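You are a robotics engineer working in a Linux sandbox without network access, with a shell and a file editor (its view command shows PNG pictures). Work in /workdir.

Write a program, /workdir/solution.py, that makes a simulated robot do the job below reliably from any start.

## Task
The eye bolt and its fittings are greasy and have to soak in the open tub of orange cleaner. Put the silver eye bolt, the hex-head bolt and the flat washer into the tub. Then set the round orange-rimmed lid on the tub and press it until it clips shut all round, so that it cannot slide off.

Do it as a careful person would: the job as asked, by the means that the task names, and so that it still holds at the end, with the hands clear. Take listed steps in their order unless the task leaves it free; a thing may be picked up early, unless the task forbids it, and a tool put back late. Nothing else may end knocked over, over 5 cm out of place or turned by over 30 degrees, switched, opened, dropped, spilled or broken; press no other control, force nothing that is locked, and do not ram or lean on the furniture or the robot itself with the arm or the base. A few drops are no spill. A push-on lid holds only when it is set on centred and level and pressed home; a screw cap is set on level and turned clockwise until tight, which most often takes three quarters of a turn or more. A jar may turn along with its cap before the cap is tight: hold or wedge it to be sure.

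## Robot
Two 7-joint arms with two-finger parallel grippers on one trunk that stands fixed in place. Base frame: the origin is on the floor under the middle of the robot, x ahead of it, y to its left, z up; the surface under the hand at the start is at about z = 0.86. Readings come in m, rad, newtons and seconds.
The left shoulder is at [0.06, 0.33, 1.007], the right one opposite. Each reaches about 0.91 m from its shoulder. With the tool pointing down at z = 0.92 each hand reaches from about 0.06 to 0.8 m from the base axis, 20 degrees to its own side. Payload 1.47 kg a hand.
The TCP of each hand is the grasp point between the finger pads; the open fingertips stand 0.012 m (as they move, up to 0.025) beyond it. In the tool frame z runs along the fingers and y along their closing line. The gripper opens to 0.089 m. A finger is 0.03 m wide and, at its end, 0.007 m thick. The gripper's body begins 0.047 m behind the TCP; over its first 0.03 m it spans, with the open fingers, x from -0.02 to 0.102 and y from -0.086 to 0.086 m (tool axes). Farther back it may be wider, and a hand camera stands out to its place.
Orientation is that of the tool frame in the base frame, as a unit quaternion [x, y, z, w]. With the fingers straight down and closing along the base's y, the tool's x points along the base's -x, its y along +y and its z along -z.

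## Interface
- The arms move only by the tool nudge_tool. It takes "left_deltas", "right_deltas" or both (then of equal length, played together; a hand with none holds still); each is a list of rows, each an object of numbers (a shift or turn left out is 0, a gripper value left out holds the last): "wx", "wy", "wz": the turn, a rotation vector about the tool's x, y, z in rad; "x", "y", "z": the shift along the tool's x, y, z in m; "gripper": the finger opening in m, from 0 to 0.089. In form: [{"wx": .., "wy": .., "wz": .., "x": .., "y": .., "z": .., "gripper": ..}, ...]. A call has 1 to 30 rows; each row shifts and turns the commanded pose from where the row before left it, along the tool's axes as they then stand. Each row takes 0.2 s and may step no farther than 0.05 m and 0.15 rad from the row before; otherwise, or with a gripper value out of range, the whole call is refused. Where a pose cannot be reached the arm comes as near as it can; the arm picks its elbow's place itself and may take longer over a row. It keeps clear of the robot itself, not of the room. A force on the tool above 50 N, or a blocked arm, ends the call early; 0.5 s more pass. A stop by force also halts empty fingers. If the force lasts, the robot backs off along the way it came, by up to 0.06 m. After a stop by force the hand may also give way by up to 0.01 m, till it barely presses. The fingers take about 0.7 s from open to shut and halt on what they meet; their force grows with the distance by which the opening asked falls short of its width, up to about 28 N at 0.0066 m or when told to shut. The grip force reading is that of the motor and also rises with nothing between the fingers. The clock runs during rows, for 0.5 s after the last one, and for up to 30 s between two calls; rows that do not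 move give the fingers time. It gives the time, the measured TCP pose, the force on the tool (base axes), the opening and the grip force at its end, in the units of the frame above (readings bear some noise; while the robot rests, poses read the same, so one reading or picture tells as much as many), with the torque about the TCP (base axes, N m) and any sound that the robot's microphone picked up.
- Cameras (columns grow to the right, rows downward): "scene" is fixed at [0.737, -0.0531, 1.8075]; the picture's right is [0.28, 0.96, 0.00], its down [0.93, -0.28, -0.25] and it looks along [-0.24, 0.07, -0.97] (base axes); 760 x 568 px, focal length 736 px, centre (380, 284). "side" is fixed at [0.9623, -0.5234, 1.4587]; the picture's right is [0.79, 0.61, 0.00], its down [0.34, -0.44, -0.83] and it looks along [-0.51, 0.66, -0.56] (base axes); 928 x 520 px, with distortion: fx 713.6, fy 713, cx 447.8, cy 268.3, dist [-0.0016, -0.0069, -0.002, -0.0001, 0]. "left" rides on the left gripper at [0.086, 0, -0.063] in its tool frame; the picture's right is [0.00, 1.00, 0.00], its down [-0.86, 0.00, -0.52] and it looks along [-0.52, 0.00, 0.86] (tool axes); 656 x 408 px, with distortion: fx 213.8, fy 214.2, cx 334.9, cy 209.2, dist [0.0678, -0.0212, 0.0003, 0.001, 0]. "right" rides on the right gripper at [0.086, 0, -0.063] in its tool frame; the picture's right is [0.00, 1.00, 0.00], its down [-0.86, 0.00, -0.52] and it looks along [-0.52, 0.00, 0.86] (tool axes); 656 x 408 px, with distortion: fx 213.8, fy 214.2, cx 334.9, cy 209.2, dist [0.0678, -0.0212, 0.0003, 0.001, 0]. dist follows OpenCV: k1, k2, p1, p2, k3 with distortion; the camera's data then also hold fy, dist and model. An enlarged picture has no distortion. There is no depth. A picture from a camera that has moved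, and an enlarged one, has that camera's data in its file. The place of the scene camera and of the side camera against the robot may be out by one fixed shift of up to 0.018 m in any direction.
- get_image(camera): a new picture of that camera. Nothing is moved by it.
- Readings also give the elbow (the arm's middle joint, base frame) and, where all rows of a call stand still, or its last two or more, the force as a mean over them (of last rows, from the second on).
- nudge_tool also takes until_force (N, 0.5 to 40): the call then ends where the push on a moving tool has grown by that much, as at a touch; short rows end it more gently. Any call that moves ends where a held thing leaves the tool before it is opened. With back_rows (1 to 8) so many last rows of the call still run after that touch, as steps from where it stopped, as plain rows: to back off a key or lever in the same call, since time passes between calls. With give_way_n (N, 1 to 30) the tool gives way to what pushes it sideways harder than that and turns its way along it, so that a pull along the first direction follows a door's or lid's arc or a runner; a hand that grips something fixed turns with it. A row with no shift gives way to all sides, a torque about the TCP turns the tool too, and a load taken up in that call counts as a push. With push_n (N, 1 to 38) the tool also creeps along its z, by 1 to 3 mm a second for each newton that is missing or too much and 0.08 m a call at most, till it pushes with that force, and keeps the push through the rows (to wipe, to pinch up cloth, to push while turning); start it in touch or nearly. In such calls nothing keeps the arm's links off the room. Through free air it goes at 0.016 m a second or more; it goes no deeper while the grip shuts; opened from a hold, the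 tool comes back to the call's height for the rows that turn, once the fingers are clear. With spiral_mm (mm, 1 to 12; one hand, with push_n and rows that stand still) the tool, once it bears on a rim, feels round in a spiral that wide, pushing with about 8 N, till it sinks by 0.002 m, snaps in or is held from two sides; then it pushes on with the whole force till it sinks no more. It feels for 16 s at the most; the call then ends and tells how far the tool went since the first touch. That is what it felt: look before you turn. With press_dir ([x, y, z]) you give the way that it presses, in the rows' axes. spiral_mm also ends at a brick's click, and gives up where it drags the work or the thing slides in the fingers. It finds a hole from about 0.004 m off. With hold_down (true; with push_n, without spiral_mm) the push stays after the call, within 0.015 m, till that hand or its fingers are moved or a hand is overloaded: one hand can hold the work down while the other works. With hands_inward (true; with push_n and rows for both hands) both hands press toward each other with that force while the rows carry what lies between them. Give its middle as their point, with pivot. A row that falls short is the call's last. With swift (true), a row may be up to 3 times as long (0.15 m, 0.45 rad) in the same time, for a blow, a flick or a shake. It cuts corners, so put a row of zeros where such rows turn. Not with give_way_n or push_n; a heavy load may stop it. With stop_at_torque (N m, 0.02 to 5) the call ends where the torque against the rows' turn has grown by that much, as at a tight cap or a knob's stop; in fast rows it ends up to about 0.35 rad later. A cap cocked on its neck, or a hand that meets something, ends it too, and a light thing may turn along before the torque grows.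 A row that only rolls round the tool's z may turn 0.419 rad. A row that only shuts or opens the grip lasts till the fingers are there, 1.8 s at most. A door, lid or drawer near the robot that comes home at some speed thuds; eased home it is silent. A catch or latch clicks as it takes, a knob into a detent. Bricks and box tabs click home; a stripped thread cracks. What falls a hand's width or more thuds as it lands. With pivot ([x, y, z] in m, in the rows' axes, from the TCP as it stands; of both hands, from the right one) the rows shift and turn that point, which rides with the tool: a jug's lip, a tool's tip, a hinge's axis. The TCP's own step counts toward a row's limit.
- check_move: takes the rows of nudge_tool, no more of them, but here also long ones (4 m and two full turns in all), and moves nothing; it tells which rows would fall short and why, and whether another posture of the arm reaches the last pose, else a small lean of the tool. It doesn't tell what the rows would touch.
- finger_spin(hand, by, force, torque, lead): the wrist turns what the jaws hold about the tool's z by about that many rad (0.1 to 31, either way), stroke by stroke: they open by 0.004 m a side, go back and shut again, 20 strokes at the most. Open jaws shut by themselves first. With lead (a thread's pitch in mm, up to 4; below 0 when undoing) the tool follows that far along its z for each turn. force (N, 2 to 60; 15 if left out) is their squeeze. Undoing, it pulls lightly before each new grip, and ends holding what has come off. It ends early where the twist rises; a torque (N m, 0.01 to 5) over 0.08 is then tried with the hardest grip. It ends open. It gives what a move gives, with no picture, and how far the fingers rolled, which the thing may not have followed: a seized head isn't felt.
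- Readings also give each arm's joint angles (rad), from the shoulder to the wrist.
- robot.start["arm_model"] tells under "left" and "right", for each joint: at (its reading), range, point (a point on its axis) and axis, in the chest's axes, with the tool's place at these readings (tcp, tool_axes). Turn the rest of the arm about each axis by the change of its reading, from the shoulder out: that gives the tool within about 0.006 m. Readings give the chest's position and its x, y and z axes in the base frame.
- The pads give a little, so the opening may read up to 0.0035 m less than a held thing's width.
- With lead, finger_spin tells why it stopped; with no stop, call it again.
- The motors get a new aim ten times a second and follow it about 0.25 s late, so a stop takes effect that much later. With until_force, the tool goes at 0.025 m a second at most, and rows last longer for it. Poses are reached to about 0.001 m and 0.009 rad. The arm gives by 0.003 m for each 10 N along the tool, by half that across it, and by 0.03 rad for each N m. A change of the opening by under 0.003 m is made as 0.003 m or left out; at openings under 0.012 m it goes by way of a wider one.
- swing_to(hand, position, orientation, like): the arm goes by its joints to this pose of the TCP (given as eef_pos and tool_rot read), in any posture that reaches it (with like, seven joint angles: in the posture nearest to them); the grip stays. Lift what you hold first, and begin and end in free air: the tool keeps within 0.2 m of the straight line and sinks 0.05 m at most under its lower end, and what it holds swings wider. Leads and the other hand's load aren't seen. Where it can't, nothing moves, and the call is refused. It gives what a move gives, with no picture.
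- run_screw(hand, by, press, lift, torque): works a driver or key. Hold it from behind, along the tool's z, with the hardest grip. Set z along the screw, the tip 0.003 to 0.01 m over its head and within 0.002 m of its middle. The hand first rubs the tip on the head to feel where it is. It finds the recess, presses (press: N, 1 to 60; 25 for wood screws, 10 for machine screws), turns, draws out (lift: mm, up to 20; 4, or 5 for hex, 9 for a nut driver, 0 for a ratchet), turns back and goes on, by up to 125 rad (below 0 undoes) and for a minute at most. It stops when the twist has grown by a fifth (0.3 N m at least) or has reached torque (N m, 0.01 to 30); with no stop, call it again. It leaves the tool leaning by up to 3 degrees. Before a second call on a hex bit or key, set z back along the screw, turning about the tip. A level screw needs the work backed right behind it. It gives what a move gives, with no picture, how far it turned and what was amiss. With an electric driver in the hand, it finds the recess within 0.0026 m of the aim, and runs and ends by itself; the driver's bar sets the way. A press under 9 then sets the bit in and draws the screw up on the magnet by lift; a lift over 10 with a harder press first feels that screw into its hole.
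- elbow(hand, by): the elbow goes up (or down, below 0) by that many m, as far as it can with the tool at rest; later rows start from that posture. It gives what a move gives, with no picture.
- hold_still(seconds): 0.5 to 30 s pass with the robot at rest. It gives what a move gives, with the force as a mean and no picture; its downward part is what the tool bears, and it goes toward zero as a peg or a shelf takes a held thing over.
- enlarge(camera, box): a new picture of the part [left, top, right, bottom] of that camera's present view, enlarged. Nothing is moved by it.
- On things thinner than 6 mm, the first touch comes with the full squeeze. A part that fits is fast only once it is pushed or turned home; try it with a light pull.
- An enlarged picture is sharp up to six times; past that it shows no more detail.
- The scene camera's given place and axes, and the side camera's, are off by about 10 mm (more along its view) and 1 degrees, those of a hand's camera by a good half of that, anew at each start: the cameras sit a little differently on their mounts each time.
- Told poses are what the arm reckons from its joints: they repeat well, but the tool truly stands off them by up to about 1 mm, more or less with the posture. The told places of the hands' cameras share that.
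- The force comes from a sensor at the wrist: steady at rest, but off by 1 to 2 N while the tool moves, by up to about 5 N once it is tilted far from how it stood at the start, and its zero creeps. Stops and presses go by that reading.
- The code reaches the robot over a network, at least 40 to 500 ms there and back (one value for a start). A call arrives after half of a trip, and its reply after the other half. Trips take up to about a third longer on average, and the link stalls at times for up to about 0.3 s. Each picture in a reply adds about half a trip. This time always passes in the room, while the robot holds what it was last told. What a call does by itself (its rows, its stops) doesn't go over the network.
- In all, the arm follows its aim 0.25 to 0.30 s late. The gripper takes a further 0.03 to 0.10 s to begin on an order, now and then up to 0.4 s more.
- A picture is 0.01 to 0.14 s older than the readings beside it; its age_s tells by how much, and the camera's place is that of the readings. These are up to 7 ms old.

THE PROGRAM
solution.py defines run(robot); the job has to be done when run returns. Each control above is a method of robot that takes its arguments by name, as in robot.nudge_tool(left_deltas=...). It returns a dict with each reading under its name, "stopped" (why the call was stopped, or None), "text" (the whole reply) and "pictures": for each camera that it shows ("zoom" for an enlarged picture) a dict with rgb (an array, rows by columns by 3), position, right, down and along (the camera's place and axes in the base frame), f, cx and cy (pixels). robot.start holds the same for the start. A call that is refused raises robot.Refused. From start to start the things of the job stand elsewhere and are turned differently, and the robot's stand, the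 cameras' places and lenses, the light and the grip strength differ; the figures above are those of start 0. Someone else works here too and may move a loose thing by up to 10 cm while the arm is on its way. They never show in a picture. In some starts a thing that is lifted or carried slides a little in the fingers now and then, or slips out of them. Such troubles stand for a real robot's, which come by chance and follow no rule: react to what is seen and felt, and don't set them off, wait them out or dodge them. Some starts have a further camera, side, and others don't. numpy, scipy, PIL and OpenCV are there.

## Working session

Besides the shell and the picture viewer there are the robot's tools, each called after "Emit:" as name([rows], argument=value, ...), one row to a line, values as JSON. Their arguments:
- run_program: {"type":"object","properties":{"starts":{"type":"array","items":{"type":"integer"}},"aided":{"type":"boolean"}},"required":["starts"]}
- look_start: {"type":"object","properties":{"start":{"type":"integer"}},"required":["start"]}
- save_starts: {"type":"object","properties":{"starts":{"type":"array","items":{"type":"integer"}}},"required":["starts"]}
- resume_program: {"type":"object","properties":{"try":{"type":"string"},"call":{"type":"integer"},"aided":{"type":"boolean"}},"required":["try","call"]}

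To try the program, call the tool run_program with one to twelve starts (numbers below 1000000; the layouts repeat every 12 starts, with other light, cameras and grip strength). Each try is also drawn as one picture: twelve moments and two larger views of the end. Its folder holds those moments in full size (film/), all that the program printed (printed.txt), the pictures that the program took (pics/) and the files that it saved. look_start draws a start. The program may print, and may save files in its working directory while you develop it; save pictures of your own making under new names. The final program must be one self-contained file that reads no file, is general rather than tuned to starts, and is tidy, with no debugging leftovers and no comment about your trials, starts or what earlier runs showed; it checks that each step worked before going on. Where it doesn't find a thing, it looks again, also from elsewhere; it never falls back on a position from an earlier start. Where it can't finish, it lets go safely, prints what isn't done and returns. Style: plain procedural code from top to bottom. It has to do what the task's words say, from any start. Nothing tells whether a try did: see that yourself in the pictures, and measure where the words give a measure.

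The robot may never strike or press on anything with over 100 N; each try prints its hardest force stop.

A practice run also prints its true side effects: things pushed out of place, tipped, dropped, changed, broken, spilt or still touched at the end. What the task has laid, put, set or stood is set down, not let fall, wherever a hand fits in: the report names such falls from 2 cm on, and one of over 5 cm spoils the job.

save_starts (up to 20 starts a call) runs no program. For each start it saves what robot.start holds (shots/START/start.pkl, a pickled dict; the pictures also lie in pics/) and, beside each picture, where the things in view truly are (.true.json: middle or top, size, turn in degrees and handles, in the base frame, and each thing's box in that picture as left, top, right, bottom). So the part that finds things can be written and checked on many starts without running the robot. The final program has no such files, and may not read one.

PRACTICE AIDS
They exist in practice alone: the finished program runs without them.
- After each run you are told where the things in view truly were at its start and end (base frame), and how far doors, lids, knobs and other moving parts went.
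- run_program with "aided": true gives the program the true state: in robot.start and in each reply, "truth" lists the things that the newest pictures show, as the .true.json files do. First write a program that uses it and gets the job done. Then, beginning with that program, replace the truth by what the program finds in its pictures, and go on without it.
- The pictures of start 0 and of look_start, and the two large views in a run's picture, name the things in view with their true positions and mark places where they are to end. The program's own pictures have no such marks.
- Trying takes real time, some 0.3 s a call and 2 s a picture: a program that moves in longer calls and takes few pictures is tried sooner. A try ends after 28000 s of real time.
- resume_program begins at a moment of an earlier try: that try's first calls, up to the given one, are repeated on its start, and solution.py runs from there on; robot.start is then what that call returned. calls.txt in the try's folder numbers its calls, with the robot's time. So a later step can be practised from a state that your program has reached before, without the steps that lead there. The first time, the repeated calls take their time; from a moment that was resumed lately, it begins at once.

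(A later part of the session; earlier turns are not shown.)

```bash
cd /workdir; cat dev/src/b_vision.py dev/src/b_zcircle.py; cat dev/dbg.py dev/dbg2.py dev/dbg3.py dev/dbg4.py
```

```text
# ---------------------------------------------------------------- pictures

def project(picture, points):
    """Pixels of points; far outside the picture for points that it cannot show."""
    d = points - picture["position"]
    depth = np.maximum(d @ picture["along"], 1e-4)
    x, y = d @ picture["right"] / depth, d @ picture["down"] / depth
    r2 = x * x + y * y
    k1, k2, p1, p2, k3 = picture.get("dist", np.zeros(5))
    gain = 1 + k1 * r2 + k2 * r2 ** 2 + k3 * r2 ** 3
    u = picture["cx"] + picture["f"] * (x * gain + 2 * p1 * x * y + p2 * (r2 + 2 * x * x))
    v = picture["cy"] + picture.get("fy", picture["f"]) * (y * gain + p1 * (r2 + 2 * y * y) + 2 * p2 * x * y)
    return np.where((r2 < 3.5)[..., None], np.stack([u, v], -1), NOWHERE)


def shown(picture, pixels):
    """Which pixels lie in the picture and are not hidden by the hand's own fingers."""
    rows, columns = picture["rgb"].shape[:2]
    u, v = pixels[..., 0], pixels[..., 1]
    inside = (u > 2) & (u < columns - 3) & (v > 2) & (v < rows - 3)
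    if "hidden" in picture:
        inside &= picture["hidden"][v.clip(0, rows - 1).astype(int), u.clip(0, columns - 1).astype(int)] == 0
    return inside


def sample(plane, pixels):
    return map_coordinates(plane.astype(float), pixels[..., ::-1].transpose(2, 0, 1) - 0.5, order=1)


def top_view(picture, centre, half, step):
    """The level plane through centre as seen from above: x along columns, y along rows."""
    ticks = np.arange(-half, half + step / 2, step)
    grid = centre + np.stack([*np.meshgrid(ticks, ticks), np.zeros((len(ticks),) * 2)], -1)
    pixels = project(picture, grid).astype(np.float32)
    shrink = picture["f"] * step / np.linalg.norm(centre - picture["position"])
    rgb = cv2.GaussianBlur(picture["rgb"].astype(np.float32), (0, 0), max(0.4 * shrink, 0.3))
    view = cv2.remap(rgb, pixels - 0.5, None, cv2.INTER_CUBIC, borderMode=cv2.BORDER_REPLICATE)
    return view.clip(0, 255), shown(picture, pixels), grid


def features(view, valid, step):
    """Per pixel: edge direction (doubled angle, two channels), unlikeness to the bench, orangeness, gleam."""
    log = np.log(cv2.GaussianBlur(view, (0, 0), 0.8) + 12)
    slope = cv2.Sobel(log, cv2.CV_32F, 1, 0) + 1j * cv2.Sobel(log, cv2.CV_32F, 0, 1)
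    power = (np.abs(slope) ** 2).mean(-1)
    floor = 10 * np.percentile(power[valid], 35) + 0.003
    edge = (slope ** 2).mean(-1) / (power + floor)
    grey = log.mean(-1)
    grey[~valid] = np.median(grey[valid])
    brighter = grey - (cv2.medianBlur((grey * 45).astype(np.uint8), int(0.05 / step) | 1) + 0.5) / 45
    speck = np.ones((int(0.003 / step) | 1,) * 2)
    unlike = cv2.morphologyEx(((np.abs(brighter) - 0.06) / 0.12).clip(0, 1), cv2.MORPH_CLOSE, speck)
    gleam = cv2.dilate(((brighter - 0.08) / 0.15).clip(0, 1), speck)
    warmth = log[..., 0] - log[..., 2]
    warmth -= np.percentile(warmth[valid], 25)
    orange = ((warmth - 0.3) / 0.3).clip(0, 1)
    return (np.stack([edge.real, edge.imag, unlike, orange, gleam]) * valid).astype(np.float32)


def body_mask(name, x, y):
    """Which points lie within the thing's outer outline."""
    mask = np.zeros(x.shape, bool)
    for cx, radius in THINGS[name]["circles"]:
        mask |= np.hypot(x - cx, y) <= radius
    for start, end, half in THINGS[name]["bars"]:
        mask |= (x >= start) & (x <= end) & (np.abs(y) <= half)
    return mask


def outline(name):
    """Points a millimetre apart along the thing's edges, and the edges' normals as angles."""
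    edges = []
    for cx, radius in THINGS[name]["circles"]:
        edges += [(cx + radius * np.cos(a), radius * np.sin(a), a) for a in np.arange(0, 2 * np.pi, 0.001 / radius)]
    for start, end, half in THINGS[name]["bars"]:
        edges += [(x, y, np.pi / 2) for x in np.arange(start + 0.0005, end, 0.001) for y in (-half, half)]
        edges += [(x, y, 0.0) for x in (start, end) for y in np.arange(-half + 0.0005, half, 0.001)]
    x, y, normal = np.array(edges).T
    dx, dy = 0.0006 * np.cos(normal), 0.0006 * np.sin(normal)
    buried = body_mask(name, x + dx, y + dy) & body_mask(name, x - dx, y - dy) & (normal == 0)
    return x[~buried], y[~buried], normal[~buried]


@lru_cache(maxsize=None)
def template(name, angle, step):
    """Kernels for the features: what belongs to the thing counts for it, clutter round about it against it."""
    x, y, normal = outline(name)
    half = int((np.hypot(x, y).max() + 0.014) / step)
    c, s = np.cos(angle), np.sin(angle)
    columns, rows = (np.rint(v / step).astype(int) + half for v in (c * x - s * y, s * x + c * y))
    kernels = np.zeros((5, 2 * half + 1, 2 * half + 1), np.float32)
    np.add.at(kernels[0], (rows, columns), np.cos(2 * (normal + angle)) / len(x))
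    np.add.at(kernels[1], (rows, columns), np.sin(2 * (normal + angle)) / len(x))
    gy, gx = np.mgrid[-half:half + 1, -half:half + 1] * step
    along, across, radius = c * gx + s * gy, c * gy - s * gx, np.hypot(gx, gy)
    if name == "lid":
        regions = [(3, (radius > 0.046) & (radius < 0.057), 0.5), (3, radius < 0.036, -0.8), (3, radius > 0.063, -0.3)]
    elif name == "tub":
        regions = [(3, radius < 0.025, 0.5), (3, radius > 0.06, -0.5)]
    else:
        body = body_mask(name, along, across)
        away = cv2.distanceTransform((~body).astype(np.uint8), cv2.DIST_L2, 3) * step
        ring = (away > 0.003) & (away < 0.011)
        regions = [(2, body, 0.5), (2, ring, -0.7), (3, away < 0.004, -1.0), (4, body, 0.5), (4, ring, -0.5)]
        if THINGS[name]["bars"]:
            regions.append((2, (away > 0.005) & (away < 0.014) & (np.abs(across) < 0.005), -0.4))
        if THINGS[name]["circles"]:
            regions.append((4, np.hypot(along - THINGS[name]["circles"][0][0], across) < 0.0035, -0.4))
    for channel, region, weight in regions:
        kernels[channel] += weight * region / region.sum()
    return kernels


def match(picture, name, near, half, step, base=BENCH):
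    """The likeliest places of a thing within half of near, best first, as (score, place, angle)."""
    centre = at_height(near, base + THINGS[name]["height"])
    view, valid, grid = top_view(picture, centre, half + 0.07, step)
    if valid.mean() < 0.02:
        return []
    size = (fft.next_fast_len(len(view) + 8, real=True),) * 2
    spectra = fft.rfft2(features(view, valid, step), size)
    best, best_angle = np.full(valid.shape, -1.0), np.zeros(valid.shape)
    for angle in np.radians(np.arange(0, 180, 6)) if THINGS[name]["bars"] else [0.0]:
        kernels = template(name, angle, step)
        middle, kernels = kernels.shape[1] // 2, fft.rfft2(kernels, size)
        for flip, weights, roll in ((0, kernels.conj(), middle), (np.pi, kernels, -middle)):
            score = np.roll(fft.irfft2((spectra * weights).sum(0), size), roll, (0, 1))[:len(view), :len(view)]
            best_angle[score > best] = angle + flip
            best = np.maximum(best, score)
    best[level_distance(grid, centre) > half] = -1
    found = []
    for _ in range(4):
        peak = np.unravel_index(best.argmax(), best.shape)
        found.append((float(best[peak]), grid[peak], best_angle[peak]))
        best[level_distance(grid, grid[peak]) < 0.035] = -1
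    return found


def thread_score(picture, place, angle):
    """What the ripple of its thread adds to the bolt's match. Straight edges have none, and print is coarser."""
    x, y = np.meshgrid(np.arange(-0.024, 0.018, 0.0002), np.linspace(-0.003, 0.003, 13))
    pixels = project(picture, place + x[..., None] * heading(angle) + y[..., None] * heading(angle + np.pi / 2))
    log, window = np.log(sample(picture["rgb"].mean(-1), pixels) + 12), np.hanning(x.shape[1])
    spectrum = fft.rfft((log - log.mean(1, keepdims=True)) * window * 2 / window.sum(), 1000)
    depth, waves = np.sqrt((np.abs(spectrum) ** 2).mean(0)), fft.rfftfreq(1000, 0.0002) * THREAD_PITCH
    ripple = depth[np.abs(waves - 1) < 0.09].max() - depth[np.abs(waves - 0.65) < 0.2].max()
    return np.clip(9 * ripple - 0.15, -0.3, 0.3)


def trace(picture, name, centre, tilt=np.zeros(3), span=0.004):
    """Sight lines to the edge of the lid's label, or to the tub's rim, near the guessed circle."""
    spokes = heading(np.linspace(0, 2 * np.pi, 120, endpoint=False)) @ turn(tilt).T
    offsets = np.arange(-span - 0.004, span + 0.004, 0.0001)
    points = centre + spokes[:, None] * (CIRCLE[name] + offsets)[:, None]
    pixels = project(picture, points)
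    blue = sample(picture["rgb"][..., 2], pixels)
    blue /= np.median(blue.max(1)) + 10
    allowed = np.abs(offsets) < span
    if name == "lid":
        broad = np.where(allowed, -gaussian_filter1d(blue, 15, order=1), -1)
        allowed = allowed & (np.abs(offsets - offsets[broad.argmax(1), None]) < 0.0012)
        response, least = -gaussian_filter1d(blue, 4, order=1), 0.01
    else:
        smooth = gaussian_filter1d(blue, 3)
        response, least = smooth - np.maximum(np.roll(smooth, 12, 1), np.roll(smooth, -12, 1)), 0.025
    spoke, peak = np.arange(len(spokes)), np.where(allowed, response, -1).argmax(1)
    before, top, after = (response[spoke, peak + k] for k in (-1, 0, 1))
    in_view = shown(picture, pixels)[:, np.abs(offsets) < span + 0.001].all(1)
    good = in_view & (top > np.maximum(least, np.maximum(before, after)))
    between = 0.00005 * (after - before)[good] / (2 * top - before - after)[good]
    return points[spoke, peak][good] + between[:, None] * spokes[good] - picture["position"]


def circle_misfit(origin, sights, name, centre, tilt=np.zeros(3)):
    """How far each sight line passes from the circle, scaled to where the line was traced."""
    normal = turn(tilt) @ UP
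    lengths = (centre - origin) @ normal / (sights @ normal)
    return (np.linalg.norm(origin + sights * lengths[:, None] - centre, axis=1) - CIRCLE[name]) / lengths


def fit_circle(picture, name, guess):
    """Centre and tilt of the label, or of the rim (taken as level), near guess; None if it isn't there."""
    values = np.r_[guess, np.zeros(3)]

    def misfit(loose):
        trial = np.r_[loose, values[len(loose):]]
        return 1000 * circle_misfit(picture["position"], sights, name, trial[:3], trial[3:])

    rounds = {"lid": ((0.006, 3), (0.004, 3), (0.003, 5), (0.002, 5)), "tub": ((0.006, 3), (0.003, 3), (0.002, 3))}
    for span, free in rounds[name]:
        sights = trace(picture, name, values[:3], values[3:], span)
        if len(sights) < 40:
            return None
        fit = least_squares(misfit, values[:free], loss="cauchy", f_scale=100 * span, x_scale=[1, 1, 1, 20, 20][:free])
        values[:free] = fit.x
    return (values[:3], values[3:]) if (np.abs(fit.fun) < 0.4).sum() >= max(40, 0.7 * len(sights)) else None


import pickle
TRUE={}
def note(r):
    for t in r.get('truth',[]) or []:
        TRUE[{'hand cleaner tub':'tub'}.get(t['name'],t['name'])]=t
class Spy:
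    def __init__(s,robot): s._r=robot;s.start=robot.start;s.Refused=robot.Refused;s.n=0;note(robot.start)
    def fill(s):
        for c in ('left','right','scene','side'):
            if c not in s.start.setdefault('pictures',{}):
                try: s.start['pictures'][c]=s._r.get_image(camera=c)['pictures'][c]
                except s.Refused: pass
    def __getattr__(s,k):
        f=getattr(s._r,k)
        def g(**a):
            r=f(**a);s.n+=1;note(r)
            if (r.get('stopped') and 'changed by as m' not in r['stopped']) or r.get('heard') or k=='check_move': print('   [%d] %s'%(s.n,k),str(r.get('stopped'))[:70],r.get('heard') or '',r['text'][:300] if k=='check_move' else '')
            return r
        return g
def tp(n): return np.array(TRUE[n]['centre'],float)

def _r(x):
    if isinstance(x,np.ndarray): return np.round(x,4).tolist() if x.size<10 else '..'
    if isinstance(x,(float,np.floating)): return round(float(x),3)
    if isinstance(x,(tuple,list)): return [_r(v) for v in x]
    if isinstance(x,SimpleNamespace): return {k:_r(v) for k,v in vars(x).items() if k!='picture'}
    if isinstance(x,dict): return {k:_r(v) for k,v in x.items()}
    return x
def spy(name,show=lambda a,r:_r(r)):
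    f=globals()[name]
    def g(*a,**k):
        r=f(*a,**k);s=show(a,r)
        if s is not None: print(name,s)
        return r
    globals()[name]=g
LAST={}
_match=match
def match(*a,**k):
    r=_match(*a,**k);LAST['score']=[round(x[0],2) for x in r[:2] if x[0]>-1];return r
def _cl(a,r):
    n=a[2];t=TRUE.get(n)
    if not r: return '%s %s MISS %s true %s'%(a[1][0],n,LAST['score'],t and t['centre'])
    if n=='lid' and a[1] not in a[0].mount: return None
    return '%s %s %s %s err %s %s'%(a[1][0],n,LAST['score'],_r(r.place),t and np.round(1e3*(r.place-tp(n)),1)[:2],np.degrees(r.tilt[:2]).round(1) if n=='lid' else '')
spy('close_look',_cl)
spy('fit_mount');spy('plan_pinch')
import sys
spy('plan_drop',lambda a,r:None if sys._getframe(2).f_code.co_name!='drop' else r and (_r(r.place),_r(np.degrees(yaw_and_lean(r.axes)[0])),_r(np.degrees(np.linalg.norm(yaw_and_lean(r.axes)[1]))),'part z',_r(r.height)))
spy('pinch',lambda a,r:(r,a[1],opening(a[0],a[1]),a[0].now[a[1]+'_finger_force'],a[0].now['time'],a[0].robot.n))
spy('set_down');spy('drag',lambda a,r:(a[1],_r(a[2].place),TRUE[a[1]]['centre'],TRUE[a[1]]['yaw']));spy('holds',lambda a,r:None if r else (opening(a[0],a[1]),a[0].now[a[1]+'_finger_force']))
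spy('drop',lambda a,r:(r,TRUE.get(a[2],{}).get('centre'),a[0].now['time'],a[0].robot.n))
spy('feel_down',lambda a,r:(a[1],r,_r(pose(a[0],a[1])[0]),'tip z %.4f'%(pose(a[0],a[1])[0]+hand_points(opening(a[0],a[1]))@pose(a[0],a[1])[1].T)[:,2].min()))
spy('move',lambda a,r:None if r else ('FAILED',{h:(_r(g[0]),_r(pose(a[0],h)[0]),a[0].now[h+'_joint angles']) for h,g in a[1].items()}))
def _tl():
    t=TRUE.get('lid');return t and (t['centre'],t['tilt'])
def _tt():
    t=TRUE.get('tub');return t and t['centre']
def squeeze_force(bot):
    line = pose(bot, "left")[0] - pose(bot, "right")[0]
    return np.subtract(bot.now["left_contact_force"], bot.now["right_contact_force"]) @ line / np.linalg.norm(line) / 2
def _pc(a,r):
    LAST['plan']=r
    return r and (r.fork,_r(np.degrees([r.start,r.end])),[_r(np.degrees(yaw_and_lean(r.hands[h][1])[1]).round()) for h in HANDS])
def _fk(bot):
    if 'lid' not in TRUE: return None
    e=lid_in_fork(bot,LAST['plan'].fork)-tp('lid');y=yaw_and_lean(pose(bot,LAST['plan'].fork)[1])[0]
    return np.round(1e3*(e@turn(y*UP)),1)[:2]
spy('carry',lambda a,r:(r,_r(a[1].centre),'F %.1f'%squeeze_force(a[0]),_tl(),'fork',str(_fk(a[0])),a[0].robot.n))
spy('plan_carry',_pc)
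spy('seat_lid',lambda a,r:(r,_tl(),_tt(),a[0].now['time'],a[0].robot.n))
spy('seated',lambda a,r:(r,a[0] and _r(1e3*(a[0].place-a[1]))))
_play=play
def play(bot,rows,**o):
    r=_play(bot,rows,**o)
    if 'press_dir' in o and o['push_n']>10:
        h=list(rows)[0];print('PRESS',bot.now[h+'_eef_pos'],bot.now[h+'_contact_force'],bot.now.get('heard'),_tl(),_tt(),bot.robot.n)
    return r
spy('pull_tub',lambda a,r:(_r(a[1]),TRUE['tub']['centre'],TRUE['tub']['tilt']))
_run=run
def run(robot):
    robot=Spy(robot);robot.fill();_run(robot);print('calls',robot.n)
spy('swing',lambda a,r:(a[1],r,a[0].now[a[1]+'_joint angles']))
spy('can_carry')
_note=note
PREV={}
def note(r):
    _note(r)
    for n in THINGS:
        if n in TRUE:
            p=tp(n)
            if n in PREV and level_distance(p,PREV[n])>0.02 and abs(p[2]-PREV[n][2])<0.002 and (p[2]<0.872 or n=='tub'): print('   MOVED',n,PREV[n],p,TRUE[n]['yaw'],r.get('time'))
            PREV[n]=p
import builtins,io
_run2=run
def run(robot):
    import contextlib
    out=io.StringIO()
    try:
        with contextlib.redirect_stdout(out): _run2(robot)
    finally:
        open('log.txt','w').write(out.getvalue())
        for l in out.getvalue().splitlines():
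            if any(k in l for k in ('MOVED','left the tool','Stopped','The ','seat_lid','calls','pinch (False','set_down','drag')): print(l[:150])
```

```bash
cd /workdir; cat dev/src/f_lid.py; ls runs | tail -30
```

```text
# ---------------------------------------------------------------- the lid

def fork_pose(lean):
    """The fork on the +x side of a lid at the origin, with both fingers against its skirt and the camera outward."""
    axes = tool_axes(0.0, (-lean, 0))
    corners = np.array([[x, 0, tip_length(FORK_OPENING)] for x in (-0.0155, 0.0155)]) @ axes.T
    return np.array([np.sqrt(LID_RADIUS ** 2 - FORK_OPENING ** 2 / 4), 0, 0]) - corners.min(0), axes


def thumb_pose(toward, lean, camera_side):
    """The thumb on the -x side of a lid at the origin, leaning so that only its lower fingertip meets the skirt."""
    axes = tool_axes(toward + camera_side * np.pi / 2, lean * heading(toward))
    lower, x = -np.sign(axes[2, 1]), 0.0155 * np.clip(axes[0, 0] / 0.25, -1, 1)
    front, heel = (axes @ [x, lower * (THUMB_OPENING / 2 + y), tip_length(THUMB_OPENING)] for y in (0, 0.0065))
    return np.array([-LID_RADIUS - front[0], -front[1], -heel[2]]), axes


def lid_grips():
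    """Ways to hold the lid in which the hands keep clear of each other, as (cost, fork pose, thumb pose)."""
    fork_points, thumb_points = hand_points(FORK_OPENING), hand_points(THUMB_OPENING)
    grips = []
    for fork_lean in np.radians([0, 4, 8]):
        fork = fork_pose(fork_lean)
        tree = cKDTree(fork[0] + fork_points @ fork[1].T)
        for toward, lean, side in product(np.radians(np.arange(-90, 91, 15)), np.radians([22, 30, 38, 45]), (1, -1)):
            thumb = thumb_pose(toward, lean, side)
            if tree.query(thumb[0] + thumb_points @ thumb[1].T, distance_upper_bound=0.025)[0].min() > 0.025:
                grips.append((4 * fork_lean + 0.15 * toward ** 2 + abs(lean - 0.5), fork, thumb))
    return grips


def around(centre, angle, local, gap=0.0):
    """A hand's pose by the lid at centre, from its pose by a lid at the origin: turned by angle, drawn back by gap."""
    rotation = turn(angle * UP)
    return centre + rotation @ (local[0] + [np.sign(local[0][0]) * gap, 0, 0]), rotation @ local[1]


def grip_costs(hands, centre, angles, gap):
    """What each angle of this grip round centre costs in reach, wrist roll and crossing of the arms."""
    rotations, cost, wrists = turn(angles[:, None] * UP), np.zeros(len(angles)), {}
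    for hand, (place, axes) in hands.items():
        spare = np.inf
        for drawn in (0.0, gap):
            at = centre + rotations @ (place + [np.sign(place[0]) * drawn, 0, 0])
            spare = np.minimum(spare, spare_reach(hand, at, rotations @ axes))
        roll = np.abs(wrap(yaw_and_lean(axes)[0] + angles - bearing(hand, at)))
        strain = 20 * (0.025 - spare).clip(0) + 0.6 * (roll - 1.9).clip(0)
        cost += np.where((spare < 0) | (roll > MOST_ROLL), np.inf, strain)
        wrists[hand] = at - 0.2465 * (rotations @ axes)[..., 2]
    left, right = (np.linspace(SHOULDER[hand], wrists[hand], 8)[:-1] for hand in HANDS)
    apart = level_distance(left[:, None], right[None]).min((0, 1))
    return cost + np.where(apart < 0.17, np.inf, 3 * (0.28 - apart).clip(0))


def plan_carry(lid, tub, tried):
    """Which hand is the fork, both hands' poses by the lid, and the grip's angle at the lid and at the tub."""
    angles = np.radians(np.arange(0, 360, 6))
    twist = np.abs(wrap(angles[:, None] - angles))
    plans = []
    for (cost, fork, thumb), (fork_hand, thumb_hand) in product(lid_grips(), (HANDS, HANDS[::-1])):
        hands = {fork_hand: fork, thumb_hand: thumb}
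        at_lid = grip_costs(hands, at_height(lid, BENCH + 0.03), angles, 0.012)
        at_lid += sum(1.0 * (np.abs(wrap(angles - angle)) < 0.3) for other, angle in tried if other == fork_hand)
        at_tub = grip_costs(hands, at_height(tub, RIM + 0.012), angles, 0.01)
        total = cost + at_lid[:, None] + at_tub + np.where(twist < 1.3, 0.3 * twist, np.inf)
        plans += [(row.min(), fork_hand, hands, start, angles[row.argmin()])
                  for start, row in zip(angles, total) if np.isfinite(row.min())]
    for _, fork_hand, hands, start, end in sorted(plans, key=lambda plan: plan[0]):
        widths = {hand: FORK_OPENING if hand == fork_hand else THUMB_OPENING for hand in HANDS}
        poses = {hand: around(at_height(lid, BENCH), start, hands[hand], 0.012) for hand in HANDS}
        if all(room_from_tub(place + hand_points(widths[hand]) @ axes.T, tub) > 0.008
               for hand, (place, axes) in poses.items()):
            return SimpleNamespace(fork=fork_hand, thumb=HANDS[fork_hand == "left"], hands=hands, widths=widths,
                                   start=start, end=end)
    return None


def lid_in_fork(bot, hand):
    """The middle of a lid that lies against both fingertips of this hand, at their height."""
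    (place, axes), width = pose(bot, hand), opening(bot, hand)
    inward = -heading(yaw_and_lean(axes)[0])
    return place + axes @ [-0.014, 0, tip_length(width)] + np.sqrt(LID_RADIUS ** 2 - width ** 2 / 4) * inward


def squeeze(bot, plan, hold):
    """Press the hands together on the lid, and note in hold how they stand round the middle of its skirt.

    hold.axes are the tools' axes as commanded: the squeeze bends the measured ones away from them.
    """
    hold.axes = {hand: pose(bot, hand)[1] for hand in HANDS}
    play(bot, {hand: [{"x": 0.0}] * 8 for hand in HANDS}, hands_inward=True, push_n=SQUEEZE)
    hold.centre = at_height(lid_in_fork(bot, plan.fork), hold.centre[2])
    hold.arms = {hand: pose(bot, hand)[0] - hold.centre for hand in HANDS}


def carry(bot, hold, by, rotation=np.zeros(3), step=0.01, **options):
    """Shift the lid and turn it about its middle, with both hands as one; False if the move was ended early.

    It goes in short legs, and each leg makes up for what the hands have drifted apart.
    """
    legs = int(max(np.linalg.norm(by) / 0.045, np.linalg.norm(rotation) / 0.12)) + 1
    count = int(max(np.linalg.norm(by) / step, np.linalg.norm(rotation) / 0.03) / legs) + 2
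    for _ in range(legs):
        hold.centre = hold.centre + by / legs
        rows = {hand: [] for hand in HANDS}
        for hand in HANDS:
            hold.arms[hand] = turn(rotation / legs) @ hold.arms[hand]
            way = hold.centre + hold.arms[hand] - pose(bot, hand)[0]
            for _ in range(count):
                rows[hand].append(make_row(hold.axes[hand], way / count, rotation / legs / count))
                hold.axes[hand] = turn(rotation / legs / count) @ hold.axes[hand]
        went = play(bot, rows, **(options or dict(hands_inward=True, push_n=SQUEEZE)))
        reached = np.array([pose(bot, hand)[0] - hold.arms[hand] for hand in HANDS])
        if not went or np.linalg.norm(reached - hold.centre, axis=1).max() > 0.006:
            hold.centre = reached.mean(0)
            return False
    return True


def see_held_lid(bot, plan, hold):
    """The lid as the thumb's camera shows it between the hands; None if it isn't there."""
    seen = close_look(bot, plan.thumb, "lid", hold.centre, hold.centre[2])
    if not seen or np.linalg.norm(seen.place - LABEL_HEIGHT * UP - hold.centre) > 0.007:
        return None
    return seen if np.linalg.norm(seen.tilt) < 0.15 else None


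def lower_lid(bot, hold, depth):
    """Lower the lid till it bears on something, by depth at most."""
    carry(bot, hold, -depth * UP, step=0.001, until_force=2.5)


def let_go_of_lid(bot):
    line = at_height(pose(bot, "left")[0] - pose(bot, "right")[0], 0)
    line *= 0.01 / np.linalg.norm(line)
    play(bot, {hand: [make_row(pose(bot, hand)[1], side * line / 5)] * 5 for hand, side in zip(HANDS, (1, -1))})
    rise(bot, HANDS)


def can_carry(bot, plan, lid, tub):
    """Whether the arms, in their present postures, can go from round the lid to round the tub."""
    twist = wrap(plan.end - plan.start)
    stations = [(at_height(lid, BENCH), 0),
                *((at_height(lid + (tub - lid) * t, RIM + 0.012), t) for t in np.linspace(0, 1, 6)),
                (at_height(tub, RIM - 0.005), 1)]
    rows = {}
    for hand in HANDS:
        poses = [pose(bot, hand), *(around(centre, plan.start + t * twist, plan.hands[hand]) for centre, t in stations)]
        rows[hand + "_deltas"] = [make_row(a, q - p, turn_between(a, b)) for (p, a), (q, b) in zip(poses, poses[1:])]
    return not any("would fall short" in key for key in bot.robot.check_move(**rows))


def take_lid(bot, lid, plan):
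    """Squeeze the lid between both hands and lift it off the bench. Gives the hold, or None."""
    def poses(gap, heights):
        return {hand: around(at_height(lid, BENCH + height), plan.start, plan.hands[hand], gap)
                for hand, height in zip(HANDS, np.broadcast_to(heights, 2))}

    travel(bot, {})
    for hand in HANDS:
        grip(bot, hand, plan.widths[hand])
        swing(bot, hand, *poses(0.06, 0)[hand])
    if not (travel(bot, poses(0.012, 0)) and can_carry(bot, plan, lid, bot.places["tub"])
            and move(bot, poses(0.012, 0.03), 0.01, until_force=GUARD)):
        return None
    seen = look(bot, plan.thumb, "lid", lid)
    if not seen or level_distance(seen.place, lid) > 0.008:
        return None
    lid = seen.place
    if not move(bot, poses(0.008, 0.014), 0.005, 0.0015, until_force=GUARD):
        return None
    if not all(feel_down(bot, hand, 0.022) for hand in HANDS):
        return None
    heights = np.array([pose(bot, hand)[0][2] - poses(0, 0)[hand][0][2] for hand in HANDS])
    if heights.max() > 0.003 or not move(bot, poses(0.001, heights + 0.001), 0.003):
        return None
    hold = SimpleNamespace(centre=at_height(lid, BENCH))
    squeeze(bot, plan, hold)
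    if carry(bot, hold, 0.012 * UP, step=0.003) and see_held_lid(bot, plan, hold):
        return hold
    lower_lid(bot, hold, 0.015)
    let_go_of_lid(bot)
    return None


def seated(lid, tub):
    """Whether the lid, as seen, sits level on the tub with its skirt over the rim."""
    return bool(lid) and lid.place[2] - tub[2] < SEAT_HEIGHT + 0.002 and np.linalg.norm(lid.tilt) < 0.04


def bring_lid(bot, plan, hold, home):
    """Carry the lid to just over the tub, with a halt on the side of home to see where the tub now stands."""
    tub = bot.places["tub"]
    short = tub + 0.11 * (home - tub) / level_distance(home, tub)
    turned = wrap(plan.end - yaw_and_lean(pose(bot, plan.fork)[1])[0])
    if not (carry(bot, hold, (RIM + 0.012 - hold.centre[2]) * UP)
            and carry(bot, hold, at_height(short - hold.centre, 0), turned * UP)):
        return False
    disc = cylinder(hold.centre, *((hold.centre[2] + z, LID_RADIUS + 0.002) for z in (0, 0.01)))
    lid = see_held_lid(bot, plan, hold)
    seen = lid and (close_look(bot, plan.thumb, "tub", tub, covers=[disc])
                    or close_look(bot, plan.fork, "tub", tub, covers=[disc]))
    if not seen or level_distance(seen.place, tub) > 0.012:
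        return False
    tub = bot.places["tub"] = at_height(seen.place, tub[2])
    return carry(bot, hold, at_height(tub - hold.centre, tub[2] + 0.011 + LABEL_HEIGHT - lid.place[2]), -lid.tilt)


def seat_lid(bot, plan, hold):
    """Set the lid on the tub; False if it is not seen to sit there.

    The skirt has next to no play. So its near side is dipped over the rim and drawn against the wall,
    which centres the tub under it, before its far side is let down.
    """
    tub, lid = bot.places["tub"], see_held_lid(bot, plan, hold)
    if not lid:
        return False
    outward = heading(np.arctan2(tub[1], tub[0]))
    dip = 0.075 * np.cross(outward, UP)
    carry(bot, hold, tub - 0.0055 * outward + (0.007 + LABEL_HEIGHT) * UP - lid.place, dip - lid.tilt, 0.003)
    carry(bot, hold, -0.0063 * UP, step=0.002)
    carry(bot, hold, 0.007 * outward, step=0.001)
    carry(bot, hold, 0.0015 * outward - 0.004 * UP, -dip, 0.0007)
    lower_lid(bot, hold, 0.006)
    return seated(see_held_lid(bot, plan, hold), tub)


def put_lid_back(bot, plan, hold, home):
    """Set the lid down on the bench where it lay, if it is still between the hands."""
    if see_held_lid(bot, plan, hold):
        squeeze(bot, plan, hold)
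        if level_distance(hold.centre, home) > 0.01:
            carry(bot, hold, (RIM + 0.012 - hold.centre[2]) * UP)
            turned = wrap(plan.start - yaw_and_lean(pose(bot, plan.fork)[1])[0])
            carry(bot, hold, at_height(home - hold.centre, 0), turned * UP)
        carry(bot, hold, (BENCH + 0.012 - hold.centre[2]) * UP)
        lower_lid(bot, hold, 0.016)


def press_pose(hand, spot):
    """The pose, leaning as little as reach allows, with the shut fingers' lowest edge on spot."""
    outward = bearing(hand, spot)
    for lean in np.radians(np.arange(0, 50, 5)):
        place, axes = fingertip_pose(spot, outward, lean)
        if spare_reach(hand, place + 0.012 * UP, axes) > 0.005:
            break
    return place, axes


def pull_tub(bot, by):
    """Take the tub by its wall and slide it over the bench."""
    tub = bot.places["tub"]
    hand = nearer_hand(tub)
    aside = heading(bearing(hand, tub) + (np.pi / 2 if hand == "left" else -np.pi / 2))
    place, axes = press_pose(hand, tub + (RIM_RADIUS - 0.002) * aside - 0.018 * UP)
    grip(bot, hand, 0.03)
    if travel(bot, {hand: (place, axes)}) and move(bot, {hand: (place, axes)}, 0.005, until_force=GUARD):
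        grip(bot, hand, 0.0)
        shift(bot, hand, by, 0.003, until_force=2 * GUARD)
        grip(bot, hand, 0.03)
        bot.places["tub"] = tub + by
    open_hands(bot)


def put_lid_on(bot):
    """Carry the lid from the bench onto the tub. Where both hands cannot get at one of them, that one is drawn back."""
    tried = []
    for _ in range(8):
        tub, lid = find(bot, "tub").place, find(bot, "lid")
        plan = plan_carry(lid.place, tub, tried)
        if not plan:
            if level_distance(tub, bot.homes["tub"]) > level_distance(lid.place, bot.homes["lid"]) + 0.005:
                pull_tub(bot, at_height(bot.homes["tub"] - tub, 0))
            else:
                drag(bot, "lid", lid)
            continue
        tried.append((plan.fork, plan.start))
        bot.heard_snap = False
        hold = take_lid(bot, lid.place, plan)
        if hold:
            for _ in range(3):
                done = bring_lid(bot, plan, hold, lid.place) and seat_lid(bot, plan, hold)
                if done or level_distance(hold.centre, bot.places["tub"]) > 0.02 or not see_held_lid(bot, plan, hold):
                    break
                squeeze(bot, plan, hold)
            if not done:
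                put_lid_back(bot, plan, hold, lid.place)
            let_go_of_lid(bot)
        open_hands(bot)
        if hold and see_lid_on_tub(bot):
            return
    raise GiveUp("the lid could not be set on the tub")


def press(bot, hand, spot, force):
    """Press straight down on spot of the lid with the shut fingers."""
    place, axes = press_pose(hand, spot)
    grip(bot, hand, 0.0)
    if (travel(bot, {hand: (place, axes)})
            and move(bot, {hand: (place + 0.012 * UP, axes)}, 0.01, 0.0015, until_force=GUARD)
            and feel_down(bot, hand, 0.02)):
        play(bot, {hand: [{"x": 0.0}] * 12}, push_n=force, press_dir=(axes.T @ -UP).tolist())
        shift(bot, hand, 0.03 * UP, 0.005)
    open_hands(bot)


def see_lid_on_tub(bot):
    """The lid on the tub, seen at a slant, from where its tilt shows; None if it isn't there."""
    tub = bot.places["tub"]
    hand, base = nearer_hand(tub), tub[2] + SEAT_HEIGHT - LABEL_HEIGHT
    for roll in (1.2, -1.2):
        seen = travel(bot, {hand: view_pose(hand, tub, 0.2, roll)}) and look(bot, hand, "lid", tub, base)
        if seen and level_distance(seen.place, tub) < TUB_RADIUS:
            return seen
    return None


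def clip_lid(bot):
    """Press the lid in its middle till it is heard to snap or is seen to have sunk home.

    A lid that lies askew on the rim is first drawn toward its raised side.
    """
    tub, loose_height = bot.places["tub"], None
    hand = nearer_hand(tub)
    for _ in range(10):
        lid = see_lid_on_tub(bot)
        if not lid:
            break
        spot = lid.place + 0.002 * UP
        if not seated(lid, tub):
            by = 0.004 * np.cross(UP, lid.tilt) / np.linalg.norm(lid.tilt)
            if level_distance(lid.place, tub) > 0.006:
                by += at_height(tub - lid.place, 0)
            slide(bot, hand, *press_pose(hand, spot), by)
            loose_height = None
        elif loose_height and (bot.heard_snap or lid.place[2] < loose_height - 0.0008):
            return
        else:
            press(bot, hand, spot, 31.0 if loose_height else 26.0)
            loose_height = loose_height or lid.place[2]
    raise GiveUp("the lid did not clip shut")
034_start207
034_start208
034_start209
034_start210
034_start211
035_start207
036_start207
037_start207
038_start204
039_start208
040_start204
041_start220
041_start221
042_start1008
042_start1009
042_start1010
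042_start1011
042_start1012
042_start1013
042_start1014
042_start1015
042_start1016
042_start1017
042_start1018
042_start1019
043_start1018
044_start1018
045_start1018
046_start1018
047_start1018
```

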